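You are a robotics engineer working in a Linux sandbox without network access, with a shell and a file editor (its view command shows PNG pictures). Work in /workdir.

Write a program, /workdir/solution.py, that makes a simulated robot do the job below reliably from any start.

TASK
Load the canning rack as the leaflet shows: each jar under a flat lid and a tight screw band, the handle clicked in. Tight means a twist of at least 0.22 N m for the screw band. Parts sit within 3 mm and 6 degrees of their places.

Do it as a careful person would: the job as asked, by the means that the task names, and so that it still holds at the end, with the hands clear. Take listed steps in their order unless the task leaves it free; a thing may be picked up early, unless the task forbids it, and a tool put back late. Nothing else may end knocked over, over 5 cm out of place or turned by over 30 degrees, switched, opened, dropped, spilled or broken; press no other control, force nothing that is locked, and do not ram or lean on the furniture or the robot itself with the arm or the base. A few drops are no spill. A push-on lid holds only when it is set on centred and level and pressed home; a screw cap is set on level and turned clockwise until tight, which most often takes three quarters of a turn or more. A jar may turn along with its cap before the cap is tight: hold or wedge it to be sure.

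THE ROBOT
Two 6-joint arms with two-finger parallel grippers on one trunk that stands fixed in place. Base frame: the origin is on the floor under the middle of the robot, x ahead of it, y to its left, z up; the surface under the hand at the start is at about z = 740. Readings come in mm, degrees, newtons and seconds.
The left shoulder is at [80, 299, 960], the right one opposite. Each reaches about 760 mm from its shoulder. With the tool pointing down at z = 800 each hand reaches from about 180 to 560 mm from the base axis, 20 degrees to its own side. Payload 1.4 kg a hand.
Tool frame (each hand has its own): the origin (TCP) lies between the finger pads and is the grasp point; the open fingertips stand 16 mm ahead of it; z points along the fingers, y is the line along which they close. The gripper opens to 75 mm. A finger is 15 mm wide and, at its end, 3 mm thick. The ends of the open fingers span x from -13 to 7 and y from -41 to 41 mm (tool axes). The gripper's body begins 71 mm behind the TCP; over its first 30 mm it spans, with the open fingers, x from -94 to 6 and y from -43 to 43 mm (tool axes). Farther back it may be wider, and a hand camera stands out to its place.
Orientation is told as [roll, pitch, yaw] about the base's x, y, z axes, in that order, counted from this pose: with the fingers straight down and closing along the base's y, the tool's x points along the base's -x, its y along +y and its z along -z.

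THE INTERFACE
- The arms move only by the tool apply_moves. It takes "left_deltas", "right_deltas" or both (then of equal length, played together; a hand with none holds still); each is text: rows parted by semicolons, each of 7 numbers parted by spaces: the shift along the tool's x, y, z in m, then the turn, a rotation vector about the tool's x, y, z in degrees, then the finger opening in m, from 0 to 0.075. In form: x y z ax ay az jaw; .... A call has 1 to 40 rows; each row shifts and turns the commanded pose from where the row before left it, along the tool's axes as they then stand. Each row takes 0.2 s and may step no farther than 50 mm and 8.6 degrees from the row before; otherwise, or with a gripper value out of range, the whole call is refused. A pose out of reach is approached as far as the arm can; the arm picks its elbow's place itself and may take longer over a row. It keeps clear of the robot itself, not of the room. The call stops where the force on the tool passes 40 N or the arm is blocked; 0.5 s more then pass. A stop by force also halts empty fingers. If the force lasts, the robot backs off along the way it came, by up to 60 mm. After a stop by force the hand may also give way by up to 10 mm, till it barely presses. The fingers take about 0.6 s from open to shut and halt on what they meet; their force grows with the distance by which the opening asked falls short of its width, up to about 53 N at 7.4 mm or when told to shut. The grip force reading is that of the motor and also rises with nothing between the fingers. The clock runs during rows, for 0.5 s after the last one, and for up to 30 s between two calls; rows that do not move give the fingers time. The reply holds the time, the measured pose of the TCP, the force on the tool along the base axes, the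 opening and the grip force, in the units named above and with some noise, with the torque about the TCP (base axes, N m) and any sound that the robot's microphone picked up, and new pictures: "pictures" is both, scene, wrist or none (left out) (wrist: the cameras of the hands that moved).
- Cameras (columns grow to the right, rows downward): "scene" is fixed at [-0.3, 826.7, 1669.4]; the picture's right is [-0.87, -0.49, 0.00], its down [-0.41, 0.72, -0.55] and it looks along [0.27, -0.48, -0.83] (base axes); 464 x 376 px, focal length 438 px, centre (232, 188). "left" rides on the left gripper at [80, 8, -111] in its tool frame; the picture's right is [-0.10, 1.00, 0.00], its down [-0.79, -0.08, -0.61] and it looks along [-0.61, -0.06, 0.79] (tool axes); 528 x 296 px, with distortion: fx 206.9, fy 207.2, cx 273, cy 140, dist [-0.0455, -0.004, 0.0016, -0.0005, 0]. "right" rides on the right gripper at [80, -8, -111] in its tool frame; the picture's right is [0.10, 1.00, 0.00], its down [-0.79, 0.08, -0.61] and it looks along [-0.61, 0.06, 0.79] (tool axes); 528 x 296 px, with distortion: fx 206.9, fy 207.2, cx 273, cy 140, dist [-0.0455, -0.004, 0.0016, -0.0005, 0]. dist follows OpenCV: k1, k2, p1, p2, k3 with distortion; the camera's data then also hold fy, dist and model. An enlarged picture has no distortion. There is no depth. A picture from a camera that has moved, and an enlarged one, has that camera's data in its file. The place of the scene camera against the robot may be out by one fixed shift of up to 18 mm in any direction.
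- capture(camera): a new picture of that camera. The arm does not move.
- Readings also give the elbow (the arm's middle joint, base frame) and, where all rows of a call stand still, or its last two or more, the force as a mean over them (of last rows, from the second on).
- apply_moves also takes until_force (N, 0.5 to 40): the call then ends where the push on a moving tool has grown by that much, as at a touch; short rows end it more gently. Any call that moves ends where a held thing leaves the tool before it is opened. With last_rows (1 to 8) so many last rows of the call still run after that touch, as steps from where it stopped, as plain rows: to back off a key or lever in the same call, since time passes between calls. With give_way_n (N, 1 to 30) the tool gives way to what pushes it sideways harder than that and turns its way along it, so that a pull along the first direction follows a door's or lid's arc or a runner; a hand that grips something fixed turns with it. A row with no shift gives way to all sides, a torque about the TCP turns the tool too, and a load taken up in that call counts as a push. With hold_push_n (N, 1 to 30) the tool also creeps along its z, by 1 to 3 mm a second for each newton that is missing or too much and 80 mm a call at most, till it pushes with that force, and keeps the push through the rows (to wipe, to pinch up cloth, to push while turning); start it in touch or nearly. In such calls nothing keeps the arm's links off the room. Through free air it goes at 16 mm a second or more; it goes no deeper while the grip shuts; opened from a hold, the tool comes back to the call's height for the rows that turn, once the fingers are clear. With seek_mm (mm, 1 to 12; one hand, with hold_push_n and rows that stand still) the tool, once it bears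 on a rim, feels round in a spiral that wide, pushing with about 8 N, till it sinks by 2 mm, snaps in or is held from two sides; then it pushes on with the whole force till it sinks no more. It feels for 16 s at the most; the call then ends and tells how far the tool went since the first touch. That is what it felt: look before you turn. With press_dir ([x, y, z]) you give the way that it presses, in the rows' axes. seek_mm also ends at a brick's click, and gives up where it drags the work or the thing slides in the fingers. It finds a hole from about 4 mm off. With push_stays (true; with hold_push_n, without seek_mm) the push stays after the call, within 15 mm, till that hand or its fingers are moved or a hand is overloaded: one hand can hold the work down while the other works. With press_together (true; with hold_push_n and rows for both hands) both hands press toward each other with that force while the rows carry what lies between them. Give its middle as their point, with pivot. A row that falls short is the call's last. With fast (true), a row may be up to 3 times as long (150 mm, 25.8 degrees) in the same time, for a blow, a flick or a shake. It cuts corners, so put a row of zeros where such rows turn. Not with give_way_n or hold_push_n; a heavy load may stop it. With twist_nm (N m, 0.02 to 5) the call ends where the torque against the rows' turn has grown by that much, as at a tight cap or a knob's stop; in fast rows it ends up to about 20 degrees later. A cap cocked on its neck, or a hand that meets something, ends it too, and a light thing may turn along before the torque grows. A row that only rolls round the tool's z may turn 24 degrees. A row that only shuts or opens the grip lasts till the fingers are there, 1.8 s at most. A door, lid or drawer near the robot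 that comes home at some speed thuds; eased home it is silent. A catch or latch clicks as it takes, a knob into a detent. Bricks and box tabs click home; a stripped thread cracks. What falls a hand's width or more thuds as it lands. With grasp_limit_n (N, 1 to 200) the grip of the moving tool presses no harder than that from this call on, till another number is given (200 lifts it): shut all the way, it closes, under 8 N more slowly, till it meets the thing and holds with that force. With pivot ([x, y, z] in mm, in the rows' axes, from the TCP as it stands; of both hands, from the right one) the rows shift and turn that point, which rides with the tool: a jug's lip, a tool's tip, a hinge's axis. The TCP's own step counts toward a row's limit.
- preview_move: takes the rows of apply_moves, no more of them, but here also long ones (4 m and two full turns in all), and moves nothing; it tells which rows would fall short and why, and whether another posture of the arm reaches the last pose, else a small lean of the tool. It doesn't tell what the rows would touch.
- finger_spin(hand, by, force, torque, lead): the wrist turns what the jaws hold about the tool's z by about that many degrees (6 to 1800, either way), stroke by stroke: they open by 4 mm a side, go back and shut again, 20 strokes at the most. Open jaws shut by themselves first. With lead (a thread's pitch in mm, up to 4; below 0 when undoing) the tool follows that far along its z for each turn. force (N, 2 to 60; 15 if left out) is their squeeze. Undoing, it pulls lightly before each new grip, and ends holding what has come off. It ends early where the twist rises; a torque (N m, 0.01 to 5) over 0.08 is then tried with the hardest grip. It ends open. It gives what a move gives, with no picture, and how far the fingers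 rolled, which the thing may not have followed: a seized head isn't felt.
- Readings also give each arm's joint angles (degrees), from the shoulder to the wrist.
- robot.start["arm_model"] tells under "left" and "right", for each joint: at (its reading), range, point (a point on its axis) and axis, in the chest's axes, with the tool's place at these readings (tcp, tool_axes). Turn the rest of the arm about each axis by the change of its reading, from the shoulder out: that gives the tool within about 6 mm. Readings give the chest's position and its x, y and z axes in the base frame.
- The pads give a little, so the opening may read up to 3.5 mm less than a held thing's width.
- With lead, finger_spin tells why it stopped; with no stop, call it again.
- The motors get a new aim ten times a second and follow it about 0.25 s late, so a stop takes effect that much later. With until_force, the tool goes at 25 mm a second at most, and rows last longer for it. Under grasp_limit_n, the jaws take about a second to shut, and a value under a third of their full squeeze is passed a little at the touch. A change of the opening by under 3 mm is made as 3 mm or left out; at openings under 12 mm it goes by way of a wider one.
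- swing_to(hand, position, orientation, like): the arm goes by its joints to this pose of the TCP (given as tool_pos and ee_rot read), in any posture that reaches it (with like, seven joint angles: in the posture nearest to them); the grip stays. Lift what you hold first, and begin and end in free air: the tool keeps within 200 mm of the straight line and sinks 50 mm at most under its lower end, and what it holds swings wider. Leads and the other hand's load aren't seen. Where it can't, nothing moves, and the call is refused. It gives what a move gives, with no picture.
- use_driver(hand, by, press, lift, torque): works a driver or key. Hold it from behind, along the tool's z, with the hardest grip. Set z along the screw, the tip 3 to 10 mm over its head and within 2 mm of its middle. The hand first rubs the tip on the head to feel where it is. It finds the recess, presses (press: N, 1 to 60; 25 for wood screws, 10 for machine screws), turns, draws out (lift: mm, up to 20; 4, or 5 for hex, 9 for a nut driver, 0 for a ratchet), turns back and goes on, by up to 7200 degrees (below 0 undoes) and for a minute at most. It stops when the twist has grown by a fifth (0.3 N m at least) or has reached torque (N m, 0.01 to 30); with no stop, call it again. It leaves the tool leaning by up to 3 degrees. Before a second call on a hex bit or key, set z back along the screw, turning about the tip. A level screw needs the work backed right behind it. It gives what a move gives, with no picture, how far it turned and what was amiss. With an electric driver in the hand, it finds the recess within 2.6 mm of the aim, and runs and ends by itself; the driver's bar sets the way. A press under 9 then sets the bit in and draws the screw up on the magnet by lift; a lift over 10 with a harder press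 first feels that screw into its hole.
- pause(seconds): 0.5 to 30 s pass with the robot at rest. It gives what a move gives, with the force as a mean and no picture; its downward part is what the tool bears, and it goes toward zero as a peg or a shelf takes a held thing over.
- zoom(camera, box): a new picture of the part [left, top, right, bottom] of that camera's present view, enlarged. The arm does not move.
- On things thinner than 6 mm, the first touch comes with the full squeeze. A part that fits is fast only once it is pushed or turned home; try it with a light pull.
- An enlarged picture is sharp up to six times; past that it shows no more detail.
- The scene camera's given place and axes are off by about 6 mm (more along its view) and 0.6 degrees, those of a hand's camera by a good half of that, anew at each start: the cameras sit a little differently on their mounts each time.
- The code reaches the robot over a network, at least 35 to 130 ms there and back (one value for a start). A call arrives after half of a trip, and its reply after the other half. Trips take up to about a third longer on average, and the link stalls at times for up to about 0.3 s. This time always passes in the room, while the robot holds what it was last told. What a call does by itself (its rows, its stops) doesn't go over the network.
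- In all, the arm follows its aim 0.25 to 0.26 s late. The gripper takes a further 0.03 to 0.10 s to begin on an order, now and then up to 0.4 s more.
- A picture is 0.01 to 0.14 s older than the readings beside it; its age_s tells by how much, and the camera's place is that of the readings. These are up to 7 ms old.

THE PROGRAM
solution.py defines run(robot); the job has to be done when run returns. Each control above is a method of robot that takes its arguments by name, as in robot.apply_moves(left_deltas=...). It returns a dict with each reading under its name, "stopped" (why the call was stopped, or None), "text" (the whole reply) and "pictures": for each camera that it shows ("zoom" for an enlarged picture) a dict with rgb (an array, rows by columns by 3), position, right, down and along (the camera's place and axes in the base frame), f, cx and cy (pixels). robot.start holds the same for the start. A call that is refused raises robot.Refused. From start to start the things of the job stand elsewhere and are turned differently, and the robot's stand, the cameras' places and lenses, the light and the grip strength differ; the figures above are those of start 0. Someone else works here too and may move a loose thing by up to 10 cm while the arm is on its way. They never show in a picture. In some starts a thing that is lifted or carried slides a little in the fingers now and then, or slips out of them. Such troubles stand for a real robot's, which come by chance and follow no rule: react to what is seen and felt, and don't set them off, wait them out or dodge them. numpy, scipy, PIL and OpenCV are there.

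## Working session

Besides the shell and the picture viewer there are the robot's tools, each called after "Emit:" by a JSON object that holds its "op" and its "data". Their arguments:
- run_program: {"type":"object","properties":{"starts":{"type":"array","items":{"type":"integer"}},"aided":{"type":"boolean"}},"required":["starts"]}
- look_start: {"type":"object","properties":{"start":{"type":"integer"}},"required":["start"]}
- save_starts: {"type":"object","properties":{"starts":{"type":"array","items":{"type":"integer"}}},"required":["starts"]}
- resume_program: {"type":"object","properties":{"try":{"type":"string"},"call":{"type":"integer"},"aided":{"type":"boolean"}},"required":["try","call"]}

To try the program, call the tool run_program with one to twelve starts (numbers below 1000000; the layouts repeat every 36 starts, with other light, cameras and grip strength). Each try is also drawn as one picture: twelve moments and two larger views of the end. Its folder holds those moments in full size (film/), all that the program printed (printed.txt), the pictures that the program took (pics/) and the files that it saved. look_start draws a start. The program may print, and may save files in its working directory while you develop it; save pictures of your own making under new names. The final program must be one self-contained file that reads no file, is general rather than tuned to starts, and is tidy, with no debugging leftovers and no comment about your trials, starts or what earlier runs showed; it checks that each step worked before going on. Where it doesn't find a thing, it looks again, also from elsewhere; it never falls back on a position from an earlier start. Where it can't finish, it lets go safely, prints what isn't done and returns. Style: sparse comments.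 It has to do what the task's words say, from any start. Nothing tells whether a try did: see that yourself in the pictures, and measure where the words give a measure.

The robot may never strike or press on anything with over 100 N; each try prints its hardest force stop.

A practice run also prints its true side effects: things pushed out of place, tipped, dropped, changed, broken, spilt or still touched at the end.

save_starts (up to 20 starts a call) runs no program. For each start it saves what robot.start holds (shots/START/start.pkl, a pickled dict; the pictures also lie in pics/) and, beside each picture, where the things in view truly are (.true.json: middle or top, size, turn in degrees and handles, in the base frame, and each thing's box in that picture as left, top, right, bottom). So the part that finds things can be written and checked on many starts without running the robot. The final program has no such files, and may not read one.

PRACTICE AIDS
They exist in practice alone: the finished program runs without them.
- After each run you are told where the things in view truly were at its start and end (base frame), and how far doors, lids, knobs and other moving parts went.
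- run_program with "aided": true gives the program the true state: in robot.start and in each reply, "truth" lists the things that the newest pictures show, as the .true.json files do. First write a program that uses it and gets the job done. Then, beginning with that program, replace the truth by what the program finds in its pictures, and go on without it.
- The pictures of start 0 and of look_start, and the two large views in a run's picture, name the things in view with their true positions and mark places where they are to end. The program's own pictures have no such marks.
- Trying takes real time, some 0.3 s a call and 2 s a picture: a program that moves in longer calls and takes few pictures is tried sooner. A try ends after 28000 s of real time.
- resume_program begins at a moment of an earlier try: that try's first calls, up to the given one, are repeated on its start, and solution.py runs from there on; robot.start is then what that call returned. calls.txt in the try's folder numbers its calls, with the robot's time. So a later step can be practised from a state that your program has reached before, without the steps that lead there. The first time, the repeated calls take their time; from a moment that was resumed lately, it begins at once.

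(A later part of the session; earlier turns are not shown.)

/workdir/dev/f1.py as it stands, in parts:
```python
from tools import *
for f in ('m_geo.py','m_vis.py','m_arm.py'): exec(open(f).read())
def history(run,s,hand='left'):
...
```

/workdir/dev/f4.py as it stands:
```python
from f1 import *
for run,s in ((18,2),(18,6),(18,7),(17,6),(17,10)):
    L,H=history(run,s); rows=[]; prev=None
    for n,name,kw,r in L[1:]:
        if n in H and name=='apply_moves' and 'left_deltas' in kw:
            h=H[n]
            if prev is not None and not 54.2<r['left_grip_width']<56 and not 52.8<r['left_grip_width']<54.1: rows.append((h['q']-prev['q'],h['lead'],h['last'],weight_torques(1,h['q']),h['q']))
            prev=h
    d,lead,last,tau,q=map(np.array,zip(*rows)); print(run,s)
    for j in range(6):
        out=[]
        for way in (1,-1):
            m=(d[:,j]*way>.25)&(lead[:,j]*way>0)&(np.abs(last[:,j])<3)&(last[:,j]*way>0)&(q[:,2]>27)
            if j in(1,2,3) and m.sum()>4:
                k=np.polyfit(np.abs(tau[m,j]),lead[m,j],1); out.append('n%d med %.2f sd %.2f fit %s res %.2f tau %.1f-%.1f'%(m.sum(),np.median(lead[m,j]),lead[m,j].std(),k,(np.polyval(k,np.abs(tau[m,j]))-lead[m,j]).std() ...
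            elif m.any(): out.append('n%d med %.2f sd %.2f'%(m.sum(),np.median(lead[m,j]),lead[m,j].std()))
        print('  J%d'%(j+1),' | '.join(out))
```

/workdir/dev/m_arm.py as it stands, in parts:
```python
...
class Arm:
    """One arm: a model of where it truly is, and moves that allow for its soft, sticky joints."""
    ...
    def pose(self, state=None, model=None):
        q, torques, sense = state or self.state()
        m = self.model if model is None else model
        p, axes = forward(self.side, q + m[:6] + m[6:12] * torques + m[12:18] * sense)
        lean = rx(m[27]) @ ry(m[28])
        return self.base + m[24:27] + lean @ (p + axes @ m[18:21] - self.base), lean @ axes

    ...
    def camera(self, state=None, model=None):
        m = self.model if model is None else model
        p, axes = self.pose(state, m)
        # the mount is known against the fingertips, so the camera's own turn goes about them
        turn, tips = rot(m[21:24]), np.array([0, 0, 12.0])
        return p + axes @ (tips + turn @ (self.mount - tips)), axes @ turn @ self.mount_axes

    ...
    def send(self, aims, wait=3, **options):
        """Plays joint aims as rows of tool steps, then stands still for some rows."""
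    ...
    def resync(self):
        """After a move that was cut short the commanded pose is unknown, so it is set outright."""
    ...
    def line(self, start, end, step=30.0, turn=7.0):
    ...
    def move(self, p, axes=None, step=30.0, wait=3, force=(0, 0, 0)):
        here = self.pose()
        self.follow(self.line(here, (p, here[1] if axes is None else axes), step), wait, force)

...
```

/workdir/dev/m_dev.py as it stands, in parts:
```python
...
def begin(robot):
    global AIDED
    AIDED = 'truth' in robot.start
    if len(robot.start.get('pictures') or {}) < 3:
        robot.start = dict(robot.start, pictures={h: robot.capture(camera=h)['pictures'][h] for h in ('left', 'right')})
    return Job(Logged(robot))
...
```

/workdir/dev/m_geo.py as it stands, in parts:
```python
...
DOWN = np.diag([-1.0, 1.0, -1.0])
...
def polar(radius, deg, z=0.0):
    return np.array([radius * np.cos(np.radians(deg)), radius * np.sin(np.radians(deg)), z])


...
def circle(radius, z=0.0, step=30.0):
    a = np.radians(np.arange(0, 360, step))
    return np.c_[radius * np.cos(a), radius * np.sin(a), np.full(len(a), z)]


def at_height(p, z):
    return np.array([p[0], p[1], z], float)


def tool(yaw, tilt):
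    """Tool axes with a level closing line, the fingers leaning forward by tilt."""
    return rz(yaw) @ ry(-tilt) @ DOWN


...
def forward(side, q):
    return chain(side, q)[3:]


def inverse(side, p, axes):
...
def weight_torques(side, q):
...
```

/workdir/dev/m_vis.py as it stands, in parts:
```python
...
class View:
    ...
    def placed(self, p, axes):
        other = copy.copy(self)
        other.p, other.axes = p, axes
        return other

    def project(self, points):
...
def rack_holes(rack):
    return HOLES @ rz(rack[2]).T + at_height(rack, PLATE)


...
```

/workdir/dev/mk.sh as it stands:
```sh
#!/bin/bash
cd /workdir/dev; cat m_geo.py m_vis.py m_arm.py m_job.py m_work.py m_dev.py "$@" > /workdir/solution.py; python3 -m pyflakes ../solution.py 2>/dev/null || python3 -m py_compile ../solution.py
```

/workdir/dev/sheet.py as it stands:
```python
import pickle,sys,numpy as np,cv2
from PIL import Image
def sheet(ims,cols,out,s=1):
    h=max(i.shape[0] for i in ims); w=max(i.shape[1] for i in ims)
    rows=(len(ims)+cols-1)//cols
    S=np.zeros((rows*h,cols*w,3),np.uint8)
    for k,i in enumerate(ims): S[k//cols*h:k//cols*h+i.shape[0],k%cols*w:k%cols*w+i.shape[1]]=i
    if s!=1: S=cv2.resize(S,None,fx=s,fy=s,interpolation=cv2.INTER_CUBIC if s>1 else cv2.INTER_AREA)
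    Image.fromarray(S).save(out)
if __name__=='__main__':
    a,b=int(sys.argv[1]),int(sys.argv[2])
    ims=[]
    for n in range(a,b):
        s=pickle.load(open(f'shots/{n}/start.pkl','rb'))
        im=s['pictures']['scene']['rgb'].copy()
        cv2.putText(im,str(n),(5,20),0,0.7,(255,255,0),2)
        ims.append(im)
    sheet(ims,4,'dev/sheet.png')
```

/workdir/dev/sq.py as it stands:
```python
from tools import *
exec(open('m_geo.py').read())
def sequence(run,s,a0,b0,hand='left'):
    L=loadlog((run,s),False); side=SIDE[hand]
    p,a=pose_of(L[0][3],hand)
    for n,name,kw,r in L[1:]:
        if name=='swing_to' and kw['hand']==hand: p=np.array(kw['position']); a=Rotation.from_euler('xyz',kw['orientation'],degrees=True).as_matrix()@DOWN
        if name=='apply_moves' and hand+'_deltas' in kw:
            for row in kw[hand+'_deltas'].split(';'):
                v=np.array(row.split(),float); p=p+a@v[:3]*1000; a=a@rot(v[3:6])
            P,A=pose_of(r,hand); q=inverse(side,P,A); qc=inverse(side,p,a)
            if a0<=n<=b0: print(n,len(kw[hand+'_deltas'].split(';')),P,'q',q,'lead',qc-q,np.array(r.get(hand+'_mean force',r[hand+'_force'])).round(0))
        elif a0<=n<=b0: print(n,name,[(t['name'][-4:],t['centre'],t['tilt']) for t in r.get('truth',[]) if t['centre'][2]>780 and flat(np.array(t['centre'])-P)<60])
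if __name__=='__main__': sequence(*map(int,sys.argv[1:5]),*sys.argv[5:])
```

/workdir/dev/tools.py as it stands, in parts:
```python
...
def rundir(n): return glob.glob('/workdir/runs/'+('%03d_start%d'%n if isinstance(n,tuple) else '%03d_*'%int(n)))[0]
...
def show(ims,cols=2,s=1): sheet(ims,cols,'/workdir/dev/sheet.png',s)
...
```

```bash
cd /workdir/runs/018_start6; grep -v -E "travel|scan|things|cal " notes.txt | cut -c1-220; cd ../../dev; python3 sq.py 18 6 60 135 | cut -c1-200
```

```text
54 2s == prepare
96 69s == load_jar 1
99 77s locate jar [300.0 395.5 824.4] 0.85 0.00 True
99 77s pick jar [300.0 395.5 824.4] (0.00 21.42 10)
103 83s at [-0.81 -0.53 -0.65]
104 84s width 54.90
107 89s hold [-5.0 0.0 -14.5] [-5.0 0.1 -15.0] 0.85 [-0.13 -0.25 0.00]
108 89s track 13 [0.21 1.34 -0.18] 746.14
113 96s over ring [0.4 -0.2 3.5]
114 98s in ring [-0.3 -0.7 -12.4]
116 101s down [-0.46 0.02 0.50]
119 105s locate jar [491.3 269.1 820.6] 0.94 0.00 True
119 105s == load_lid 1
121 108s locate lid [320.4 -23.5 771.6] 0.99 2.03 True
121 108s pick lid [320.4 -23.5 771.6] (0.00 -50.49 10)
123 112s at [0.09 -0.43 -0.65]
124 113s width 46.80
127 118s hold [0.8 0.0 11.3] [1.7 -0.0 10.2] 0.94 [0.14 -0.12 -0.00]
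127 118s target jar [491.2 266.8 819.1] [0.8 -2.8 -1.1] 1.00 [0.00 -0.00 0.00]
162 163s lid at 5.79 [0.21 -0.26 1.47]
165 168s locate lid [491.3 264.6 824.9] 0.98 6.95 True
165 168s lid off [0.1 -2.2 4.8] 6.95
165 168s == load_band 1
167 172s locate band [445.6 -115.6 765.5] 0.86 0.66 True
167 172s pick band [445.6 -115.6 765.5] (12.25 -31.41 20)
178 187s at [0.4 0.5 -2.9]
179 189s width 53.00
182 194s hold [-0.3 -0.0 4.0] [0.9 0.2 2.8] 0.91 [0.83 0.21 -0.00]
182 194s target lid [490.6 265.4 823.4] [0.2 -4.3 0.9] 0.97 [-7.3 -0.2 0.0]
193 209s band down [0.0 0.1 6.3]
195 212s band down [0.2 0.1 5.9]
199 217s band down [-0.2 0.2 6.1]
200 222s first stroke 150.00 [0.3 3.4 -0.6] [0.07 -0.14 0.07]
202 224s strokes 5 190.00
204 226s locate band [490.5 269.2 830.7] 0.90 0.22 False
204 226s band height [-0.0 3.8 7.2]
216 247s regrip [0.3 -0.2 -3.4] 53.40
217 253s stroke 340.00 [-1.9 5.3 -0.3] [0.05 -0.35 0.07]
234 280s regrip [0.4 -0.1 -5.8] 53.90
235 286s stroke 530.00 [-2.5 7.6 -4.6] [-0.01 -0.32 0.10]
252 312s regrip [-1.6 -0.1 -6.7] 53.40
253 318s stroke 720.00 [-1.8 7.0 -5.7] [0.09 -0.27 0.12]
257 322s locate band [489.6 270.3 826.4] 0.92 0.22 False
257 322s band height [-0.9 4.9 3.0]
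270 345s regrip [-0.7 0.3 -2.7] 53.50
271 351s stroke 910.00 [-3.1 6.3 -1.9] [0.13 -0.28 0.13]
275 355s locate band [488.5 271.4 826.6] 0.92 0.46 False
275 355s band height [-2.1 6.1 3.2]
288 376s regrip [1.29 0.98 -1.01] 53.90
289 383s stroke 1100.00 [-3.6 4.3 -0.2] [0.05 -0.32 0.10]
293 387s locate band [488.7 271.3 826.4] 0.93 0.29 False
293 387s band height [-1.9 5.9 3.0]
300 400s regrip [0.67 0.09 -0.64] 53.40
301 407s stroke 1290.00 [-2.7 6.8 -0.3] [0.07 -0.28 0.16]
305 411s locate band [489.7 271.2 826.5] 0.93 0.43 False
305 411s band height [-0.9 5.9 3.1]
325 442s regrip [0.3 -1.0 -1.8] 53.50
326 448s stroke 1480.00 [-2.4 7.2 -1.0] [0.15 -0.30 0.09]
328 450s EXC the band does not go down its thread
330 452s == handle
332 457s locate handle [549.9 400.4 910.9] 0.64
332 457s pick handle [549.9 400.4 910.9] (5.00 11.21 15)
342 471s at [0.58 -0.62 0.06]
343 472s width 25.70
349 479s track 16 [0.30 0.12 0.18] 747.05
367 500s over socket [-0.4 -0.2 10.9]
368 503s touch [8.7 -2.3 -2.5] (0.50 -0.80 7.10)
370 !! apply_moves None ['the left tool went since the first touch: [-4.0, -3.1, -0.2]']
370 520s seek [13.2 -4.7 -2.4] (1.80 -0.40 7.90)
372 524s push [106.0 -29.1 -6.7] (2.10 -0.60 15.40)
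374 525s resync [114.2 -31.0 -2.2] (-0.70 -0.60 2.30)
377 528s locate handle [540.5 153.0 913.6] 0.00
378 528s track 8 [-0.29 0.33 -0.25] 747.35
378 528s end
60 zoom []
61 12 [453.9 163.2 931.2] q [18.36 29.41 77.63 60.95 96.83 35.75] lead [ 0.39 -1.31  0.58 -0.42  0.68 -0.5 ] [ 2. -1.  0.]
62 zoom []
63 12 [441.5 181.4 884.1] q [ 16.9   18.17 106.57  30.26  88.99  -0.45] lead [-0.41 -1.47  1.06 -0.91 -0.82 -0.66] [ 2. -1.  0.]
64 zoom []
65 17 [465.8 188.  936.5] q [ 20.08  38.67  62.34  79.05  87.81 -67.13] lead [ 0.32  0.94 -0.4   0.01  0.63 -0.62] [-3.  1. -1.]
66 zoom []
67 16 [488.9 166.1 888.6] q [16.82 57.27 40.52 82.13 88.4  -0.78] lead [-0.45  1.32 -0.85  0.33  0.29  0.57] [-2.  1. -0.]
68 zoom []
69 14 [322.  425.4 989.5] q [-25.81  14.49  86.19  80.16  89.03  -2.11] lead [-0.3  -1.17 -0.66  0.06 -0.09 -0.66] [-0.  0. -1.]
70 capture [(' jar', [300.0, 394.0, 787.0], 0)]
71 9 [464.3 449.4 990.6] q [-20.7   37.33  51.52  79.1   88.34  -2.15] lead [ 0.32  1.39 -1.11  0.5  -0.52 -0.53] [-3. -1. -2.]
72 capture [(' jar', [431.0, 493.0, 787.0], 0), (' jar', [427.0, 403.0, 787.0], 0)]
73 11 [343.3 615.6 989.1] q [-48.53  30.82  62.48  71.45  88.31  -2.15] lead [-0.05  1.4  -1.15 -0.51 -0.46 -0.14] [-2. -2. -1.]
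74 capture [(' jar', [298.0, 604.0, 787.0], 0)]
75 10 [204.4 529.4 987. ] q [-58.42  10.32  91.91  78.83  88.44  -2.12] lead [-0.44 -1.1   0.73  0.41  0.09 -0.47] [1. 2. 1.]
76 capture []
77 2 [ 247.   486.2 1008.5] q [-45.6    8.04  89.47  82.44  88.3   -2.1 ] lead [ 0.17 -0.83 -1.1   1.11 -0.2  -0.71] [-0. -1.  0.]
78 apply_moves []
79 zoom []
80 capture []
81 zoom []
82 apply_moves []
83 capture []
84 zoom []
85 apply_moves []
86 capture []
87 zoom []
88 apply_moves []
89 capture []
90 zoom []
91 apply_moves []
92 capture []
93 zoom []
94 apply_moves []
95 capture []
96 zoom []
97 apply_moves []
98 9 [298.2 389.9 862.3] q [-21.62   3.47 127.92  39.39  87.89  -2.49] lead [-0.05  0.93  0.15 -0.3  -0.23 -0.34] [0. 0. 1.]
99 zoom [(' jar', [300.0, 394.0, 787.0], 0)]
100 4 [297.3 392.1 842. ] q [-22.08   6.   130.47  34.41  87.97  -2.65] lead [-0.42  0.83  0.53 -0.73  0.44 -0.42] [-0. -1.  1.]
101 3 [300.7 395.1 842. ] q [-21.99   6.05 130.39  33.5   88.65  -2.56] lead [-0.21  0.2   0.24 -0.65  0.48 -0.22] [0. 0. 1.]
102 6 [296.6 393.2 807.4] q [-22.05  10.85 134.55  25.16  88.46  -2.62] lead [-0.57  1.28  0.43 -0.68 -0.68 -0.06] [ 0. -0.  1.]
103 3 [298.7 394.9 807.7] q [-22.11  10.8  134.52  24.64  88.63  -2.67] lead [-0.11  0.44  0.16 -0.98  0.6   0.04] [-0. -0.  0.]
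104 1 [298.7 394.9 807.7] q [-22.05  10.79 134.52  24.63  88.74  -2.61] lead [-0.17  0.45  0.15 -0.98  0.49 -0.02] [-0. -0.  1.]
105 4 [299.9 395.9 839.6] q [-22.1    6.01 131.09  32.55  88.81  -2.66] lead [-0.21 -1.47 -1.41  1.06  0.36 -0.49] [-0.  0. -3.]
106 10 [491.2 268.6 905.4] q [ 3.61 37.25 71.17 60.95 88.   -2.15] lead [ 0.33  0.95 -2.    1.1  -0.26  0.54] [-2.  0. -2.]
107 zoom [(' jar', [492.0, 270.0, 885.0], 0)]
108 zoom [(' jar', [492.0, 270.0, 885.0], 0)]
109 7 [487.7 268.5 846. ] q [ 3.66 39.64 80.96 49.27 88.02 -2.11] lead [ 0.39  0.74  0.24 -0.73 -0.06  0.42] [ 0.  0. -2.]
110 3 [489.  268.4 846.4] q [ 3.66 39.61 80.9  49.05 88.01 -2.11] lead [ 0.12 -0.27 -0.17 -0.78 -0.62  0.14] [-0.  0. -2.]
111 4 [489.8 267.6 838.5] q [ 3.76 40.46 81.34 47.87 88.01 -2.11] lead [ 0.3   0.41  0.7  -0.72 -0.06  0.42] [ 0.  0. -1.]
112 3 [487.8 268.1 838.7] q [ 3.76 40.37 81.45 48.25 88.13 -2.11] lead [ 0.09 -0.3  -0.2   0.49  0.44  0.14] [-1.  0. -2.]
113 3 [489.4 268.1 838.8] q [ 3.7  40.44 81.31 48.03 88.01 -2.17] lead [ 0.08 -0.67 -0.22 -0.69  0.21  0.11] [-1.  0. -2.]
114 7 [488.6 267.3 822.9] q [ 3.8  41.41 83.45 44.79 88.06 -1.87] lead [ 0.24  0.7   0.29 -0.57 -0.09  0.27] [ 0.  1. -1.]
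115 7 [487.8 267.3 804.4] q [ 3.81 42.98 85.24 41.54 88.05 -1.96] lead [ 0.26  0.92  0.28 -0.88 -0.09 -0.3 ] [-1.  0.  2.]
116 3 [488.4 268.2 804.8] q [ 3.73 42.96 85.17 41.52 88.14 -1.94] lead [ 0.17 -0.22 -0.14 -1.07  0.51 -0.09] [-1. -0.  0.]
117 1 [490.6 268.1 805.1] q [ 3.75 42.95 85.13 41.08 88.23 -1.91] lead [ 0.14 -0.2  -0.09 -0.62  0.42 -0.12] [-1.  0. -0.]
118 9 [489.8 267.9 860.6] q [ 3.72 39.21 78.24 52.41 88.05 -1.95] lead [ 0.1  -1.78 -0.82  0.56  0.03  0.22] [-0. -0. -1.]
119 zoom [(' jar', [489.0, 269.0, 784.0], 0)]
120 15 [315.8 -19.2 819.2] q [50.78 37.48 91.13 41.13 88.31 -1.6 ] lead [-0.14  1.05  0.6  -0.46  0.36  0.29] [-0.  0.  0.]
121 zoom []
122 5 [316.5 -23.3 794.2] q [51.06 40.79 91.73 37.31 88.33 -1.52] lead [ 0.31  0.81  1.14 -0.92  0.65  0.9 ] [0. 0. 1.]
123 4 [317.  -24.2 784.7] q [51.08 41.94 92.15 35.65 88.33 -1.49] lead [ 0.29  0.77  1.34 -0.91  0.65  0.89] [-0. -0.  1.]
124 1 [317.1 -24.1 784.6] q [51.14 41.94 92.17 35.61 88.57 -1.24] lead [ 0.24  0.77  1.31 -0.87  0.41  0.64] [ 0. -0.  3.]
125 4 [319.  -25.4 811.7] q [51.05 39.91 88.83 41.39 88.57 -1.33] lead [ 0.31 -2.32 -0.03  0.6   0.45  0.48] [ 0.  1. -2.]
126 13 [509.9 269.9 883.9] q [ 3.41 43.21 66.06 60.58 88.35 -1.96] lead [-0.03  0.95 -0.53  0.36 -0.53 -0.53] [-3.  0. -0.]
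127 zoom [(' lid', [508.0, 271.0, 872.0], 0), (' jar', [489.0, 269.0, 784.0], 0)]
128 6 [491.4 267.6 839. ] q [ 3.83 41.83 78.86 50.06 88.3  -1.85] lead [ 0.26 -2.17  1.53 -0.88 -0.33  0.32] [ 3.  0. -0.]
129 3 [493.8 266.4 838.4] q [ 3.81 41.97 78.77 49.53 87.88 -1.87] lead [ 0.1  -0.79  0.55 -0.49 -0.58  0.12] [ 2.  0. -0.]
130 3 [490.2 266.2 838.3] q [ 3.84 41.94 78.85 50.27 87.81 -1.84] lead [ 0.   -0.21  0.08  0.39 -0.7   0.01] [-1.  0. -0.]
131 3 [491.1 266.4 838.5] q [ 3.8  41.94 78.81 50.12 87.8  -1.88] lead [ 0.04 -0.06  0.06 -0.86 -0.77  0.04] [-1.  0. -0.]
132 3 [492.3 265.5 838.4] q [ 3.75 41.95 78.82 49.81 87.4  -1.83] lead [ 0.06 -0.03  0.02 -0.69 -0.49 -0.04] [-1.  0. -0.]
133 4 [490.9 267.1 838.8] q [ 3.82 41.65 79.23 49.78 88.09 -1.85] lead [ 0.43 -2.04  1.19 -0.31  0.56  0.22] [3. 0. 0.]
134 3 [490.8 266.8 838.3] q [ 3.82 41.77 79.14 49.85 88.   -1.85] lead [ 0.12 -0.73  0.44 -1.   -0.64  0.06] [-1.  0.  0.]
135 3 [493.4 266.6 838. ] q [ 3.78 41.8  79.15 49.21 87.87 -1.89] lead [ 0.08 -0.25  0.13 -0.6  -0.67  0.06] [-1.  0. -0.]
```

```bash
cd /workdir/dev; cat > g1.py <<'E'
from f1 import *
D=pickle.load(open('S18.pkl','rb'))
K=Arm.STIFFNESS; FR=Arm.FRICTION
def trial(name,tq,feat,wide=3,g0=None):
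    tot=[];B=[]
    for key,(S,rack,st) in D.items():
        arm=Arm.__new__(Arm); arm.__dict__.update(st); SP=Arm.SPREAD.copy(); SP[12:18]*=wide; SP[6]=.1; SP[11]=.5
        q = inverse(1, arm.base + [330, 0, -100], DOWN); nominal = q, weight_torques(1, q), np.zeros(6)
        X=[]
        for n,sg,h in S:
            w=weight_torques(1,h['q']); tl=sg[1][1]; tm=w+K*h['lead']
            X.append((h['q'],tq(tl,tm),feat(tl,tm)))
        def misfit(x):
            model=arm.PRIOR+x[:29]*SP; holes=rack_holes(rack+x[29:32])
            out=[w@(v.placed(*arm.camera(f,model)).project(holes[ids])-px).ravel() for (n,(v,state,ids,px,w),h),f in zip(S,X)]
            return np.r_[np.concatenate(out),x[:29],(arm.pose(nominal,model)[0]-forward(1,q)[0])/6]
        f=least_squares(misfit,np.zeros(32),method='lm'); tot.append(2*f.cost); B.append((arm.PRIOR+f.x[:29]*SP)[6:18])
    print(name,np.round(tot),round(sum(tot)),np.mean(B,0).round(3),flush=True)
trial('load, lead .5',lambda tl,tm:tl,lambda tl,tm:np.tanh((tm-tl)/K/FR/.5))
trial('motor, lead .5',lambda tl,tm:tm,lambda tl,tm:np.tanh((tm-tl)/K/FR/.5))
for t0 in (.02,.1,.3): trial('motor, tanh(tm/%g)'%t0,lambda tl,tm:tm,lambda tl,tm:np.tanh(tm/t0))
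for t0 in (.3,.6): trial('motor, tanh(tm/F%g)'%t0,lambda tl,tm:tm,lambda tl,tm:np.tanh(tm/K/FR/t0))
trial('motor, none',lambda tl,tm:tm,lambda tl,tm:0*tm)
E
time python3 g1.py
```

```text
load, lead .5 [710. 580. 421. 547. 428.] 2685 [ 0.   -0.06 -0.02 -0.61 -0.71 -0.   -0.14 -0.06 -0.04 -0.04 -0.07 -0.06]
motor, lead .5 [711. 577. 424. 546. 431.] 2690 [-0.03 -0.05 -0.05 -0.55 -0.66 -0.   -0.13  0.02 -0.   -0.01 -0.02 -0.06]
motor, tanh(tm/0.02) [710. 580. 425. 548. 434.] 2697 [-0.08 -0.04 -0.05 -0.52 -0.65 -0.03 -0.09 -0.06 -0.02 -0.01 -0.02 -0.06]
motor, tanh(tm/0.1) [710. 579. 424. 550. 434.] 2698 [-0.06 -0.04 -0.05 -0.54 -0.65 -0.03 -0.1  -0.06 -0.02 -0.   -0.02 -0.08]
motor, tanh(tm/0.3) [713. 578. 424. 549. 432.] 2694 [-0.02 -0.04 -0.05 -0.55 -0.66 -0.22 -0.15 -0.06 -0.02  0.01 -0.05 -0.09]
motor, tanh(tm/F0.3) [710. 578. 424. 548. 433.] 2694 [-0.05 -0.04 -0.05 -0.53 -0.65 -0.02 -0.11 -0.06 -0.02 -0.01 -0.02 -0.06]
motor, tanh(tm/F0.6) [711. 577. 424. 547. 432.] 2690 [-0.03 -0.04 -0.05 -0.54 -0.65 -0.   -0.14 -0.06 -0.02 -0.   -0.02 -0.07]
motor, none [732. 590. 437. 555. 436.] 2750 [-0.26 -0.04 -0.05 -0.54 -0.65 -0.42 -0.13 -0.06 -0.02 -0.03 -0.07 -0.07]
real	0m15.740s
user	0m14.445s
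sys	0m0.114s
```

```bash
cd /workdir/dev; cat > t3.py <<'E'
def run(robot):
    job = begin(robot); arm = job.left
    arm.resync()
    rng = np.random.default_rng(int(robot.start['left_tool_pos'][0] * 10)); out = []
    for d, tilt in ((260, 5), (420, 10), (570, 32)):
        arm.move(at_height(arm.base, 960) + polar(d, -10), tool(-10, tilt))
        arm.move(at_height(arm.base, 900) + polar(d, -10), tool(-10, tilt))
        home = arm.q.copy()
        arm.send([arm.q], 1)
        for i in range(56):
            hold = 1 + i % 2
            way = np.where(rng.random(6) < 0.5 + 0.4 * np.tanh((home - arm.q) / 1.5), 1, -1)
            amp = way * rng.uniform([0, 0.7, 0, 0.6, 0.45, 0], [0, 2.4, 0, 2.2, 1.6, 0])
            if amp[1] < 0: amp[1] -= 0.15 * abs(weight_torques(1, arm.q)[1]) - 0.3
            q0, c0 = arm.q.copy(), inverse(1, *arm.command)
            arm.send([q0 + amp] * hold + [q0], 0)
            q1 = arm.q.copy()
            if i % 8 == 7: arm.send([], 3)
            out.append((d, hold, amp, q0, c0, q1, arm.q.copy()))
    pickle.dump(out, open('pulses.pkl', 'wb'))
E
./mk.sh t3.py
```

```text
(no output)
```

Emit:
{"op": "run_program", "data": {"starts": [2,6,7,9,12,13]}}

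```text
start 2: the program ran to its end; ended at 223 s after 199 calls; force stops 0; side effects: none; picture: runs/019_start2/film.png
truly, at the start (base frame, mm): canning rack middle [579.0, 256.0, 759.0], turned 96.0 degrees; filled jelly jar middle [380.0, 559.0, 787.0], turned -67.0 degrees; flat jar lid middle [368.0, 30.0, 770.0], turned 180.0 degrees; filled jelly jar middle [509.0, 549.0, 787.0], turned -74.0 degrees; flat jar lid middle [368.0, -60.0, 770.0], turned 180.0 degrees; filled jelly jar middle [383.0, 461.0, 787.0], turned -80.0 degrees; flat jar lid middle [368.0, -150.0, 770.0], turned 180.0 degrees; filled jelly jar middle [559.0, 662.0, 787.0], turned -119.0 degrees; flat jar lid middle [452.0, 30.0, 770.0], turned 180.0 degrees; filled jelly jar middle [454.0, 639.0, 787.0], turned 2.0 degrees; flat jar lid middle [452.0, -60.0, 770.0], turned 180.0 degrees; filled jelly jar middle [520.0, 446.0, 787.0], turned -121.0 degrees; flat jar lid middle [452.0, -150.0, 770.0], turned 180.0 degrees; screw band middle [412.0, 36.0, 757.0], turned 41.0 degrees; screw band middle [516.0, -29.0, 757.0], turned -95.0 degrees; screw band middle [407.0, -143.0, 757.0], turned 140.0 degrees
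truly, at the end (base frame, mm): canning rack middle [579.0, 256.0, 759.0], turned 96.0 degrees; filled jelly jar middle [380.0, 559.0, 787.0], turned -67.0 degrees; flat jar lid middle [368.0, 30.0, 770.0], turned 180.0 degrees; filled jelly jar middle [509.0, 549.0, 787.0], turned -74.0 degrees; flat jar lid middle [368.0, -60.0, 770.0], turned 180.0 degrees; filled jelly jar middle [383.0, 461.0, 787.0], turned -80.0 degrees; flat jar lid middle [368.0, -150.0, 770.0], turned 180.0 degrees; filled jelly jar middle [559.0, 662.0, 787.0], turned -119.0 degrees; flat jar lid middle [452.0, 30.0, 770.0], turned 180.0 degrees; filled jelly jar middle [454.0, 639.0, 787.0], turned 2.0 degrees; flat jar lid middle [452.0, -60.0, 770.0], turned 180.0 degrees; filled jelly jar middle [520.0, 446.0, 787.0], turned -121.0 degrees; flat jar lid middle [452.0, -150.0, 770.0], turned 180.0 degrees; screw band middle [412.0, 36.0, 757.0], turned 41.0 degrees; screw band middle [516.0, -29.0, 757.0], turned -95.0 degrees; screw band middle [407.0, -143.0, 757.0], turned 140.0 degrees

start 6: the program ran to its end; ended at 233 s after 199 calls; force stops 0; side effects: none; picture: runs/019_start6/film.png
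truly, at the start (base frame, mm): canning rack middle [476.0, 185.0, 759.0], turned -98.0 degrees; filled jelly jar middle [298.0, 604.0, 787.0], turned -38.0 degrees; flat jar lid middle [318.0, -20.0, 770.0], turned 180.0 degrees; filled jelly jar middle [331.0, 497.0, 787.0], turned -132.0 degrees; flat jar lid middle [318.0, -110.0, 770.0], turned 180.0 degrees; filled jelly jar middle [300.0, 394.0, 787.0], turned 84.0 degrees; flat jar lid middle [318.0, -200.0, 770.0], turned 180.0 degrees; filled jelly jar middle [471.0, 621.0, 787.0], turned -55.0 degrees; flat jar lid middle [402.0, -20.0, 770.0], turned 180.0 degrees; filled jelly jar middle [431.0, 493.0, 787.0], turned 18.0 degrees; flat jar lid middle [402.0, -110.0, 770.0], turned 180.0 degrees; filled jelly jar middle [427.0, 403.0, 787.0], turned 68.0 degrees; flat jar lid middle [402.0, -200.0, 770.0], turned 180.0 degrees; screw band middle [550.0, -11.0, 757.0], turned 14.0 degrees; screw band middle [443.0, -114.0, 757.0], turned -59.0 degrees; screw band middle [486.0, -200.0, 757.0], turned 180.0 degrees
truly, at the end (base frame, mm): canning rack middle [476.0, 185.0, 759.0], turned -98.0 degrees; filled jelly jar middle [298.0, 604.0, 787.0], turned -38.0 degrees; flat jar lid middle [318.0, -20.0, 770.0], turned 180.0 degrees; filled jelly jar middle [331.0, 497.0, 787.0], turned -132.0 degrees; flat jar lid middle [318.0, -110.0, 770.0], turned 180.0 degrees; filled jelly jar middle [300.0, 394.0, 787.0], turned 84.0 degrees; flat jar lid middle [318.0, -200.0, 770.0], turned 180.0 degrees; filled jelly jar middle [471.0, 621.0, 787.0], turned -55.0 degrees; flat jar lid middle [402.0, -20.0, 770.0], turned 180.0 degrees; filled jelly jar middle [431.0, 493.0, 787.0], turned 18.0 degrees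; flat jar lid middle [402.0, -110.0, 770.0], turned 180.0 degrees; filled jelly jar middle [427.0, 403.0, 787.0], turned 68.0 degrees; flat jar lid middle [402.0, -200.0, 770.0], turned 180.0 degrees; screw band middle [550.0, -11.0, 757.0], turned 14.0 degrees; screw band middle [443.0, -114.0, 757.0], turned -59.0 degrees; screw band middle [486.0, -200.0, 757.0], turned 180.0 degrees

start 7: the program ran to its end; ended at 220 s after 199 calls; force stops 0; side effects: none; picture: runs/019_start7/film.png
truly, at the start (base frame, mm): canning rack middle [531.0, 248.0, 759.0], turned 7.0 degrees; filled jelly jar middle [340.0, 646.0, 787.0], turned 35.0 degrees; flat jar lid middle [368.0, 30.0, 770.0], turned 180.0 degrees; filled jelly jar middle [354.0, 547.0, 787.0], turned 80.0 degrees; flat jar lid middle [368.0, -60.0, 770.0], turned 180.0 degrees; filled jelly jar middle [578.0, 674.0, 787.0], turned -116.0 degrees; flat jar lid middle [368.0, -150.0, 770.0], turned 180.0 degrees; filled jelly jar middle [440.0, 683.0, 787.0], turned -59.0 degrees; flat jar lid middle [452.0, 30.0, 770.0], turned 180.0 degrees; filled jelly jar middle [394.0, 451.0, 787.0], turned -154.0 degrees; flat jar lid middle [452.0, -60.0, 770.0], turned 180.0 degrees; filled jelly jar middle [484.0, 537.0, 787.0], turned -119.0 degrees; flat jar lid middle [452.0, -150.0, 770.0], turned 180.0 degrees; screw band middle [546.0, 13.0, 757.0], turned 80.0 degrees; screw band middle [551.0, -107.0, 757.0], turned 7.0 degrees; screw band middle [458.0, -98.0, 757.0], turned 31.0 degrees
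truly, at the end (base frame, mm): canning rack middle [531.0, 248.0, 759.0], turned 7.0 degrees; filled jelly jar middle [340.0, 646.0, 787.0], turned 35.0 degrees; flat jar lid middle [368.0, 30.0, 770.0], turned 180.0 degrees; filled jelly jar middle [354.0, 547.0, 787.0], turned 80.0 degrees; flat jar lid middle [368.0, -60.0, 770.0], turned 180.0 degrees; filled jelly jar middle [578.0, 674.0, 787.0], turned -116.0 degrees; flat jar lid middle [368.0, -150.0, 770.0], turned 180.0 degrees; filled jelly jar middle [440.0, 683.0, 787.0], turned -59.0 degrees; flat jar lid middle [452.0, 30.0, 770.0], turned 180.0 degrees; filled jelly jar middle [394.0, 451.0, 787.0], turned -154.0 degrees; flat jar lid middle [452.0, -60.0, 770.0], turned 180.0 degrees; filled jelly jar middle [484.0, 537.0, 787.0], turned -119.0 degrees; flat jar lid middle [452.0, -150.0, 770.0], turned 180.0 degrees; screw band middle [546.0, 13.0, 757.0], turned 80.0 degrees; screw band middle [551.0, -107.0, 757.0], turned 7.0 degrees; screw band middle [458.0, -98.0, 757.0], turned 31.0 degrees

start 9: the program ran to its end; ended at 225 s after 199 calls; force stops 0; side effects: none; picture: runs/019_start9/film.png
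truly, at the start (base frame, mm): canning rack middle [435.0, 257.0, 759.0], turned 88.0 degrees; filled jelly jar middle [362.0, 687.0, 787.0], turned -71.0 degrees; flat jar lid middle [312.0, 36.0, 770.0], turned 176.0 degrees; filled jelly jar middle [324.0, 588.0, 787.0], turned 58.0 degrees; flat jar lid middle [306.0, -54.0, 770.0], turned 176.0 degrees; filled jelly jar middle [327.0, 456.0, 787.0], turned 58.0 degrees; flat jar lid middle [301.0, -144.0, 770.0], turned 176.0 degrees; filled jelly jar middle [514.0, 659.0, 787.0], turned 54.0 degrees; flat jar lid middle [396.0, 30.0, 770.0], turned 176.0 degrees; filled jelly jar middle [506.0, 549.0, 787.0], turned 19.0 degrees; flat jar lid middle [390.0, -60.0, 770.0], turned 176.0 degrees; filled jelly jar middle [440.0, 460.0, 787.0], turned 70.0 degrees; flat jar lid middle [384.0, -149.0, 770.0], turned 176.0 degrees; screw band middle [480.0, 25.0, 757.0], turned 176.0 degrees; screw band middle [474.0, -65.0, 757.0], turned 176.0 degrees; screw band middle [342.0, -145.0, 757.0], turned 173.0 degrees
truly, at the end (base frame, mm): canning rack middle [435.0, 257.0, 759.0], turned 88.0 degrees; filled jelly jar middle [362.0, 687.0, 787.0], turned -71.0 degrees; flat jar lid middle [312.0, 36.0, 770.0], turned 176.0 degrees; filled jelly jar middle [324.0, 588.0, 787.0], turned 58.0 degrees; flat jar lid middle [306.0, -54.0, 770.0], turned 176.0 degrees; filled jelly jar middle [327.0, 456.0, 787.0], turned 58.0 degrees; flat jar lid middle [301.0, -144.0, 770.0], turned 176.0 degrees; filled jelly jar middle [514.0, 659.0, 787.0], turned 54.0 degrees; flat jar lid middle [396.0, 30.0, 770.0], turned 176.0 degrees; filled jelly jar middle [506.0, 549.0, 787.0], turned 19.0 degrees; flat jar lid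 middle [390.0, -60.0, 770.0], turned 176.0 degrees; filled jelly jar middle [440.0, 460.0, 787.0], turned 70.0 degrees; flat jar lid middle [384.0, -149.0, 770.0], turned 176.0 degrees; screw band middle [480.0, 25.0, 757.0], turned 176.0 degrees; screw band middle [474.0, -65.0, 757.0], turned 176.0 degrees; screw band middle [342.0, -145.0, 757.0], turned 173.0 degrees

start 12: the program ran to its end; ended at 238 s after 199 calls; force stops 0; side effects: none; picture: runs/019_start12/film.png
truly, at the start (base frame, mm): canning rack middle [470.0, 189.0, 759.0], turned -168.0 degrees; filled jelly jar middle [394.0, 623.0, 787.0], turned -178.0 degrees; flat jar lid middle [368.0, -20.0, 770.0], turned 180.0 degrees; filled jelly jar middle [393.0, 499.0, 787.0], turned -127.0 degrees; flat jar lid middle [368.0, -110.0, 770.0], turned 180.0 degrees; filled jelly jar middle [398.0, 410.0, 787.0], turned -77.0 degrees; flat jar lid middle [368.0, -200.0, 770.0], turned 180.0 degrees; filled jelly jar middle [487.0, 595.0, 787.0], turned -27.0 degrees; flat jar lid middle [452.0, -20.0, 770.0], turned 180.0 degrees; filled jelly jar middle [520.0, 507.0, 787.0], turned 93.0 degrees; flat jar lid middle [452.0, -110.0, 770.0], turned 180.0 degrees; filled jelly jar middle [498.0, 416.0, 787.0], turned 73.0 degrees; flat jar lid middle [452.0, -200.0, 770.0], turned 180.0 degrees; screw band middle [509.0, -7.0, 757.0], turned 106.0 degrees; screw band middle [612.0, -3.0, 757.0], turned 76.0 degrees; screw band middle [517.0, -169.0, 757.0], turned 175.0 degrees
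truly, at the end (base frame, mm): canning rack middle [470.0, 189.0, 759.0], turned -168.0 degrees; filled jelly jar middle [394.0, 623.0, 787.0], turned -178.0 degrees; flat jar lid middle [368.0, -20.0, 770.0], turned 180.0 degrees; filled jelly jar middle [393.0, 499.0, 787.0], turned -127.0 degrees; flat jar lid middle [368.0, -110.0, 770.0], turned 180.0 degrees; filled jelly jar middle [398.0, 410.0, 787.0], turned -77.0 degrees; flat jar lid middle [368.0, -200.0, 770.0], turned 180.0 degrees; filled jelly jar middle [487.0, 595.0, 787.0], turned -27.0 degrees; flat jar lid middle [452.0, -20.0, 770.0], turned 180.0 degrees; filled jelly jar middle [520.0, 507.0, 787.0], turned 93.0 degrees; flat jar lid middle [452.0, -110.0, 770.0], turned 180.0 degrees; filled jelly jar middle [498.0, 416.0, 787.0], turned 73.0 degrees; flat jar lid middle [452.0, -200.0, 770.0], turned 180.0 degrees; screw band middle [509.0, -7.0, 757.0], turned 106.0 degrees; screw band middle [612.0, -3.0, 757.0], turned 76.0 degrees; screw band middle [517.0, -169.0, 757.0], turned 175.0 degrees

start 13: the program ran to its end; ended at 221 s after 199 calls; force stops 0; side effects: none; picture: runs/019_start13/film.png
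truly, at the start (base frame, mm): canning rack middle [343.0, 194.0, 759.0], turned 165.0 degrees; filled jelly jar middle [261.0, 614.0, 787.0], turned -80.0 degrees; flat jar lid middle [268.0, -20.0, 770.0], turned 180.0 degrees; filled jelly jar middle [263.0, 503.0, 787.0], turned 156.0 degrees; flat jar lid middle [268.0, -110.0, 770.0], turned 180.0 degrees; filled jelly jar middle [306.0, 413.0, 787.0], turned -78.0 degrees; flat jar lid middle [268.0, -200.0, 770.0], turned 180.0 degrees; filled jelly jar middle [369.0, 593.0, 787.0], turned 128.0 degrees; flat jar lid middle [352.0, -20.0, 770.0], turned 180.0 degrees; filled jelly jar middle [403.0, 507.0, 787.0], turned 22.0 degrees; flat jar lid middle [352.0, -110.0, 770.0], turned 180.0 degrees; filled jelly jar middle [406.0, 417.0, 787.0], turned 72.0 degrees; flat jar lid middle [352.0, -200.0, 770.0], turned 180.0 degrees; screw band middle [276.0, -154.0, 757.0], turned 117.0 degrees; screw band middle [411.0, -132.0, 757.0], turned -26.0 degrees; screw band middle [401.0, -18.0, 757.0], turned 12.0 degrees
truly, at the end (base frame, mm): canning rack middle [343.0, 194.0, 759.0], turned 165.0 degrees; filled jelly jar middle [261.0, 614.0, 787.0], turned -80.0 degrees; flat jar lid middle [268.0, -20.0, 770.0], turned 180.0 degrees; filled jelly jar middle [263.0, 503.0, 787.0], turned 156.0 degrees; flat jar lid middle [268.0, -110.0, 770.0], turned 180.0 degrees; filled jelly jar middle [306.0, 413.0, 787.0], turned -78.0 degrees; flat jar lid middle [268.0, -200.0, 770.0], turned 180.0 degrees; filled jelly jar middle [369.0, 593.0, 787.0], turned 128.0 degrees; flat jar lid middle [352.0, -20.0, 770.0], turned 180.0 degrees; filled jelly jar middle [403.0, 507.0, 787.0], turned 22.0 degrees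; flat jar lid middle [352.0, -110.0, 770.0], turned 180.0 degrees; filled jelly jar middle [406.0, 417.0, 787.0], turned 72.0 degrees; flat jar lid middle [352.0, -200.0, 770.0], turned 180.0 degrees; screw band middle [276.0, -154.0, 757.0], turned 117.0 degrees; screw band middle [411.0, -132.0, 757.0], turned -26.0 degrees; screw band middle [401.0, -18.0, 757.0], turned 12.0 degrees
```

```bash
cd /workdir/dev; cat > g2.py <<'E'
from tools import *
exec(open('m_geo.py').read())
W,H=330,250; ims=[]
cols={2:(255,0,0),6:(0,160,0),7:(0,0,255),9:(200,0,200),12:(0,170,170),13:(200,140,0)}
P={s:pickle.load(open(rundir((19,s))+'/pulses.pkl','rb')) for s in cols}
for j,ds in ((1,(260,)),(1,(420,)),(1,(570,)),(3,(260,420)),(3,(570,)),(4,(260,420,570))):
  for hold in (1,2):
    im=np.full((H,W,3),255,np.uint8)
    X=lambda a:int(W/2+a*W/8.); Y=lambda d:int(H/2-d*H/3.)
    for a in np.arange(-3,3.1,1): cv2.line(im,(X(a),0),(X(a),H),(220,)*3)
    for a in np.arange(-1.5,1.6,.5): cv2.line(im,(0,Y(a)),(W,Y(a)),(220,)*3)
    for s,o in P.items():
        for d,h,amp,q0,c0,q1,q2 in o:
            if d in ds and h==hold: cv2.circle(im,(X(amp[j]),Y(q1[j]-q0[j])),2,cols[s],-1)
    cv2.putText(im,f'J{j+1} {ds} hold{hold}',(3,14),0,.45,(0,0,0)); ims.append(im)
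show(ims,4,1)
for s,o in P.items():
    a=np.array([q1-q0 for d,h,amp,q0,c0,q1,q2 in o]); b=np.array([q2-q1 for i,(d,h,amp,q0,c0,q1,q2) in enumerate(o) if i%8==7])
    print(s,'moved sd',a.std(0),'later',b.std(0))
E
python3 g2.py
```

```text
2 moved sd [0.05 0.57 0.12 0.44 0.14 0.05] later [0.03 0.11 0.07 0.09 0.02 0.03]
6 moved sd [0.05 0.47 0.15 0.49 0.24 0.04] later [0.03 0.08 0.07 0.2  0.03 0.03]
7 moved sd [0.06 0.48 0.17 0.39 0.21 0.05] later [0.03 0.13 0.05 0.06 0.04 0.02]
9 moved sd [0.06 0.53 0.16 0.39 0.17 0.05] later [0.03 0.12 0.06 0.05 0.04 0.02]
12 moved sd [0.06 0.46 0.15 0.42 0.17 0.05] later [0.03 0.1  0.06 0.06 0.04 0.02]
13 moved sd [0.07 0.52 0.3  0.43 0.22 0.05] later [0.03 0.06 0.08 0.09 0.05 0.03]
```

View /workdir/dev/sheet.png

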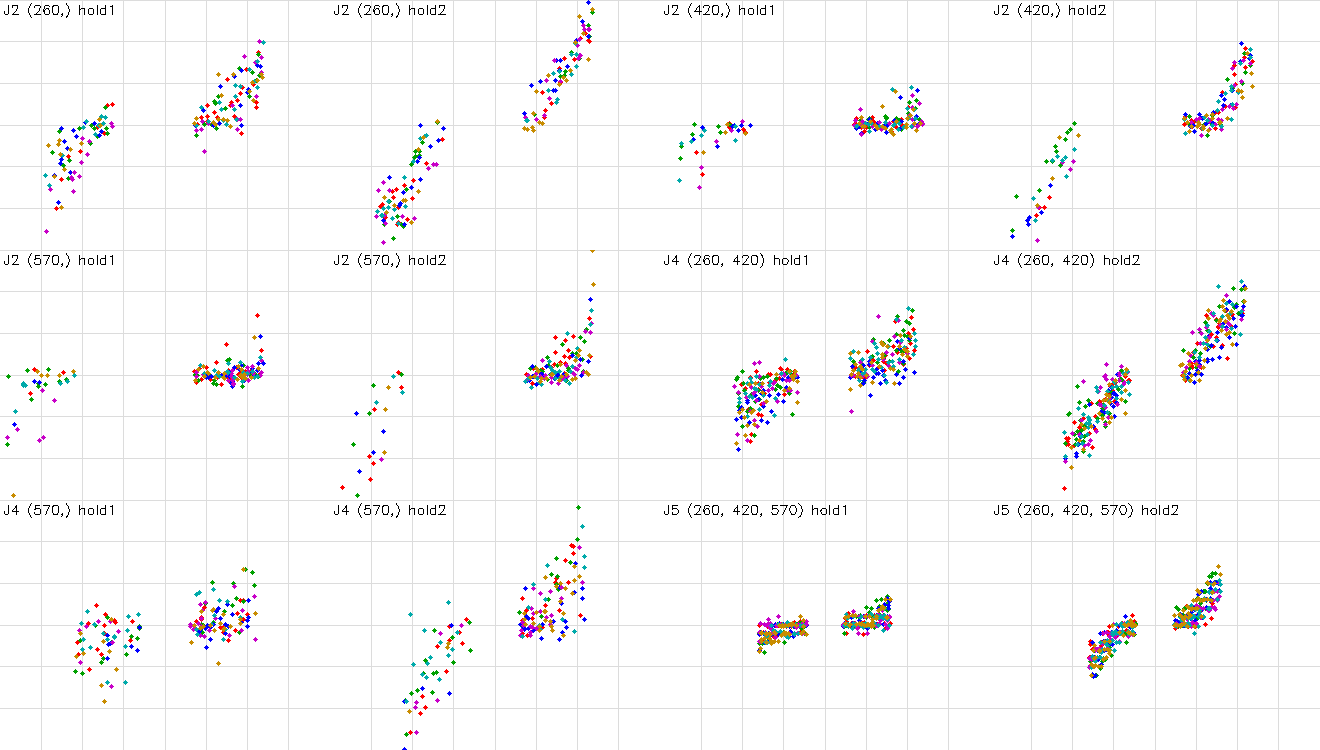

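```bash
cd /workdir/dev; cat > g3.py <<'E'
from tools import *
exec(open('m_geo.py').read())
P={s:pickle.load(open(rundir((19,s))+'/pulses.pkl','rb')) for s in (2,6,7,9,12,13)}
def hinge(a,d):
    f=least_squares(lambda x:x[1]*np.maximum(a-x[0],0)-d,[np.median(a)*.8,.6],loss='soft_l1',f_scale=.1); return '%.2f x%.2f r%.2f n%d'%(*f.x,f.fun.std(),len(a))
for j in (1,3,4):
  for D in (260,420,570):
    R=[(amp[j],q1[j]-q0[j],weight_torques(1,q0)[j],s) for s,o in P.items() for d,h,amp,q0,c0,q1,q2 in o if d==D and h==2]; R=np.array(R)
    print('J',j+1,D,'tau %.2f'%R[:,2].mean(),*[hinge(w*R[R[:,0]*w>0,0],w*R[R[:,0]*w>0,1]) for w in (1,-1)],sep=' | ')
for D in (260,420,570):
    # radial drift not explained, for the pulses in which J2 stays
    R=np.array([np.r_[amp,q1-q0] for s,o in P.items() for d,h,amp,q0,c0,q1,q2 in o if d==D and h==2])
    m=np.abs(R[:,7])<.12; print(D,'J2 still',m.sum(),R[m,8].std(),'J2 moved',np.polyfit(R[~m,7],R[~m,8],1),R[~m,8].std())
    for w in (1,-1):
        k=m&(R[:,3]*w>0)
        if k.sum()>4: print('   J4',w,hinge(w*R[k,3],w*R[k,9]))
E
python3 g3.py; python3 f4.py | grep -v -E "J1|J5|J6" | cut -c1-170
```

```text
J | 2 | 260 | tau -5.46 | 0.90 x0.84 r0.15 n86 | 1.10 x0.68 r0.23 n82
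J | 2 | 420 | tau -9.52 | 1.38 x0.82 r0.13 n122 | 1.85 x0.99 r0.22 n46
J | 2 | 570 | tau -11.80 | 1.86 x1.25 r0.17 n139 | 2.38 x1.37 r0.34 n29
J | 4 | 260 | tau -0.04 | 0.63 x0.60 r0.14 n75 | 0.62 x0.57 r0.14 n93
J | 4 | 420 | tau -0.23 | 0.68 x0.58 r0.19 n88 | 0.65 x0.60 r0.21 n80
J | 4 | 570 | tau -0.70 | 1.01 x0.60 r0.26 n114 | 0.78 x0.75 r0.32 n54
J | 5 | 260 | tau -0.00 | 0.73 x0.60 r0.09 n76 | 0.72 x0.58 r0.08 n92
J | 5 | 420 | tau -0.00 | 0.77 x0.58 r0.10 n80 | 0.73 x0.51 r0.08 n88
J | 5 | 570 | tau -0.00 | 0.58 x0.41 r0.11 n88 | 0.59 x0.42 r0.09 n80
260 J2 still 18 0.056641587885864556 J2 moved [-0.  0.] 0.05253305300377342
   J4 1 -0.17 x0.33 r0.12 n8
   J4 -1 0.56 x0.62 r0.16 n10
420 J2 still 65 0.07833172752840173 J2 moved [-0.01  0.01] 0.096659781254276
   J4 1 0.63 x0.55 r0.18 n36
   J4 -1 0.50 x0.55 r0.16 n29
570 J2 still 100 0.24784991534820303 J2 moved [-0.17  0.03] 0.3030097550859149
   J4 1 1.08 x0.51 r0.21 n64
   J4 -1 0.67 x0.68 r0.30 n36
18 2
  J2 n10 med 0.92 sd 0.24 fit [0.07 0.25] res 0.21 tau 8.1-12.5 | n10 med -1.61 sd 0.53 fit [-0.18  0.22] res 0.37 tau 5.6-12.0
  J3 n12 med 0.66 sd 0.39 fit [ 0.38 -1.15] res 0.36 tau 4.4-5.6 | n9 med -1.19 sd 0.52 fit [-0.03 -1.09] res 0.52 tau 4.6-5.6
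  J4 n20 med 0.77 sd 0.42 fit [-0.17  0.85] res 0.42 tau 0.0-0.7 | n35 med -0.80 sd 0.32 fit [-0.61 -0.57] res 0.29 tau 0.2-0.7
18 6
  J2 n14 med 0.81 sd 0.26 fit [-0.04  1.25] res 0.24 tau 5.2-11.7 | n23 med -1.98 sd 0.43 fit [-0.2   0.08] res 0.29 tau 5.9-13.2
  J3 n22 med 1.05 sd 0.31 fit [ 0.5  -1.35] res 0.29 tau 4.0-5.2 | n16 med -0.73 sd 0.33 fit [-1.01  4.18] res 0.32 tau 4.7-5.0
  J4 n52 med 0.57 sd 0.28 fit [-0.51  0.64] res 0.27 tau 0.0-0.3 | n56 med -0.58 sd 0.40 fit [-1.77 -0.39] res 0.33 tau 0.0-0.4
18 7
  J2 n8 med 1.02 sd 0.31 fit [0.07 0.34] res 0.30 tau 8.7-12.8 | n11 med -1.47 sd 0.37 fit [-0.14 -0.06] res 0.26 tau 5.9-12.2
  J3 n11 med 0.76 sd 0.42 fit [ 0.55 -1.96] res 0.34 tau 4.4-5.6 | n7 med -1.00 sd 0.32 fit [ 0.42 -3.07] res 0.30 tau 4.7-5.5
  J4 n19 med 0.62 sd 0.36 fit [0.05 0.73] res 0.36 tau 0.0-0.7 | n26 med -0.65 sd 0.43 fit [-1.27 -0.45] res 0.31 tau 0.0-0.7
17 6
  J2 n17 med 1.06 sd 0.57 fit [-0.02  1.37] res 0.57 tau 5.6-11.7 | n21 med -1.33 sd 0.29 fit [-0.11 -0.49] res 0.13 tau 2.9-12.7
  J3 n16 med 0.45 sd 0.47 fit [-0.81  4.29] res 0.44 tau 4.2-5.1 | n14 med -1.35 sd 0.30 fit [ 0.3  -2.69] res 0.29 tau 3.9-4.9
  J4 n37 med 1.20 sd 0.39 fit [1.27 0.98] res 0.38 tau 0.0-0.2 | n20 med -0.55 sd 0.68 fit [ 5.94 -1.61] res 0.60 tau 0.1-0.3
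17 10
  J2 n17 med 1.11 sd 0.55 fit [0.05 0.86] res 0.54 tau 4.7-12.3 | n20 med -1.11 sd 0.39 fit [-0.13 -0.23] res 0.22 tau 2.3-12.2
  J3 n17 med 0.59 sd 0.46 fit [ 0.25 -0.59] res 0.46 tau 3.9-5.2 | n15 med -1.42 sd 0.39 fit [-0.1  -0.96] res 0.39 tau 3.9-4.9
  J4 n27 med 0.84 sd 0.43 fit [1.47 0.62] res 0.42 tau 0.0-0.2 | n24 med -0.41 sd 0.70 fit [ 1.23 -0.83] res 0.68 tau 0.0-0.7
```

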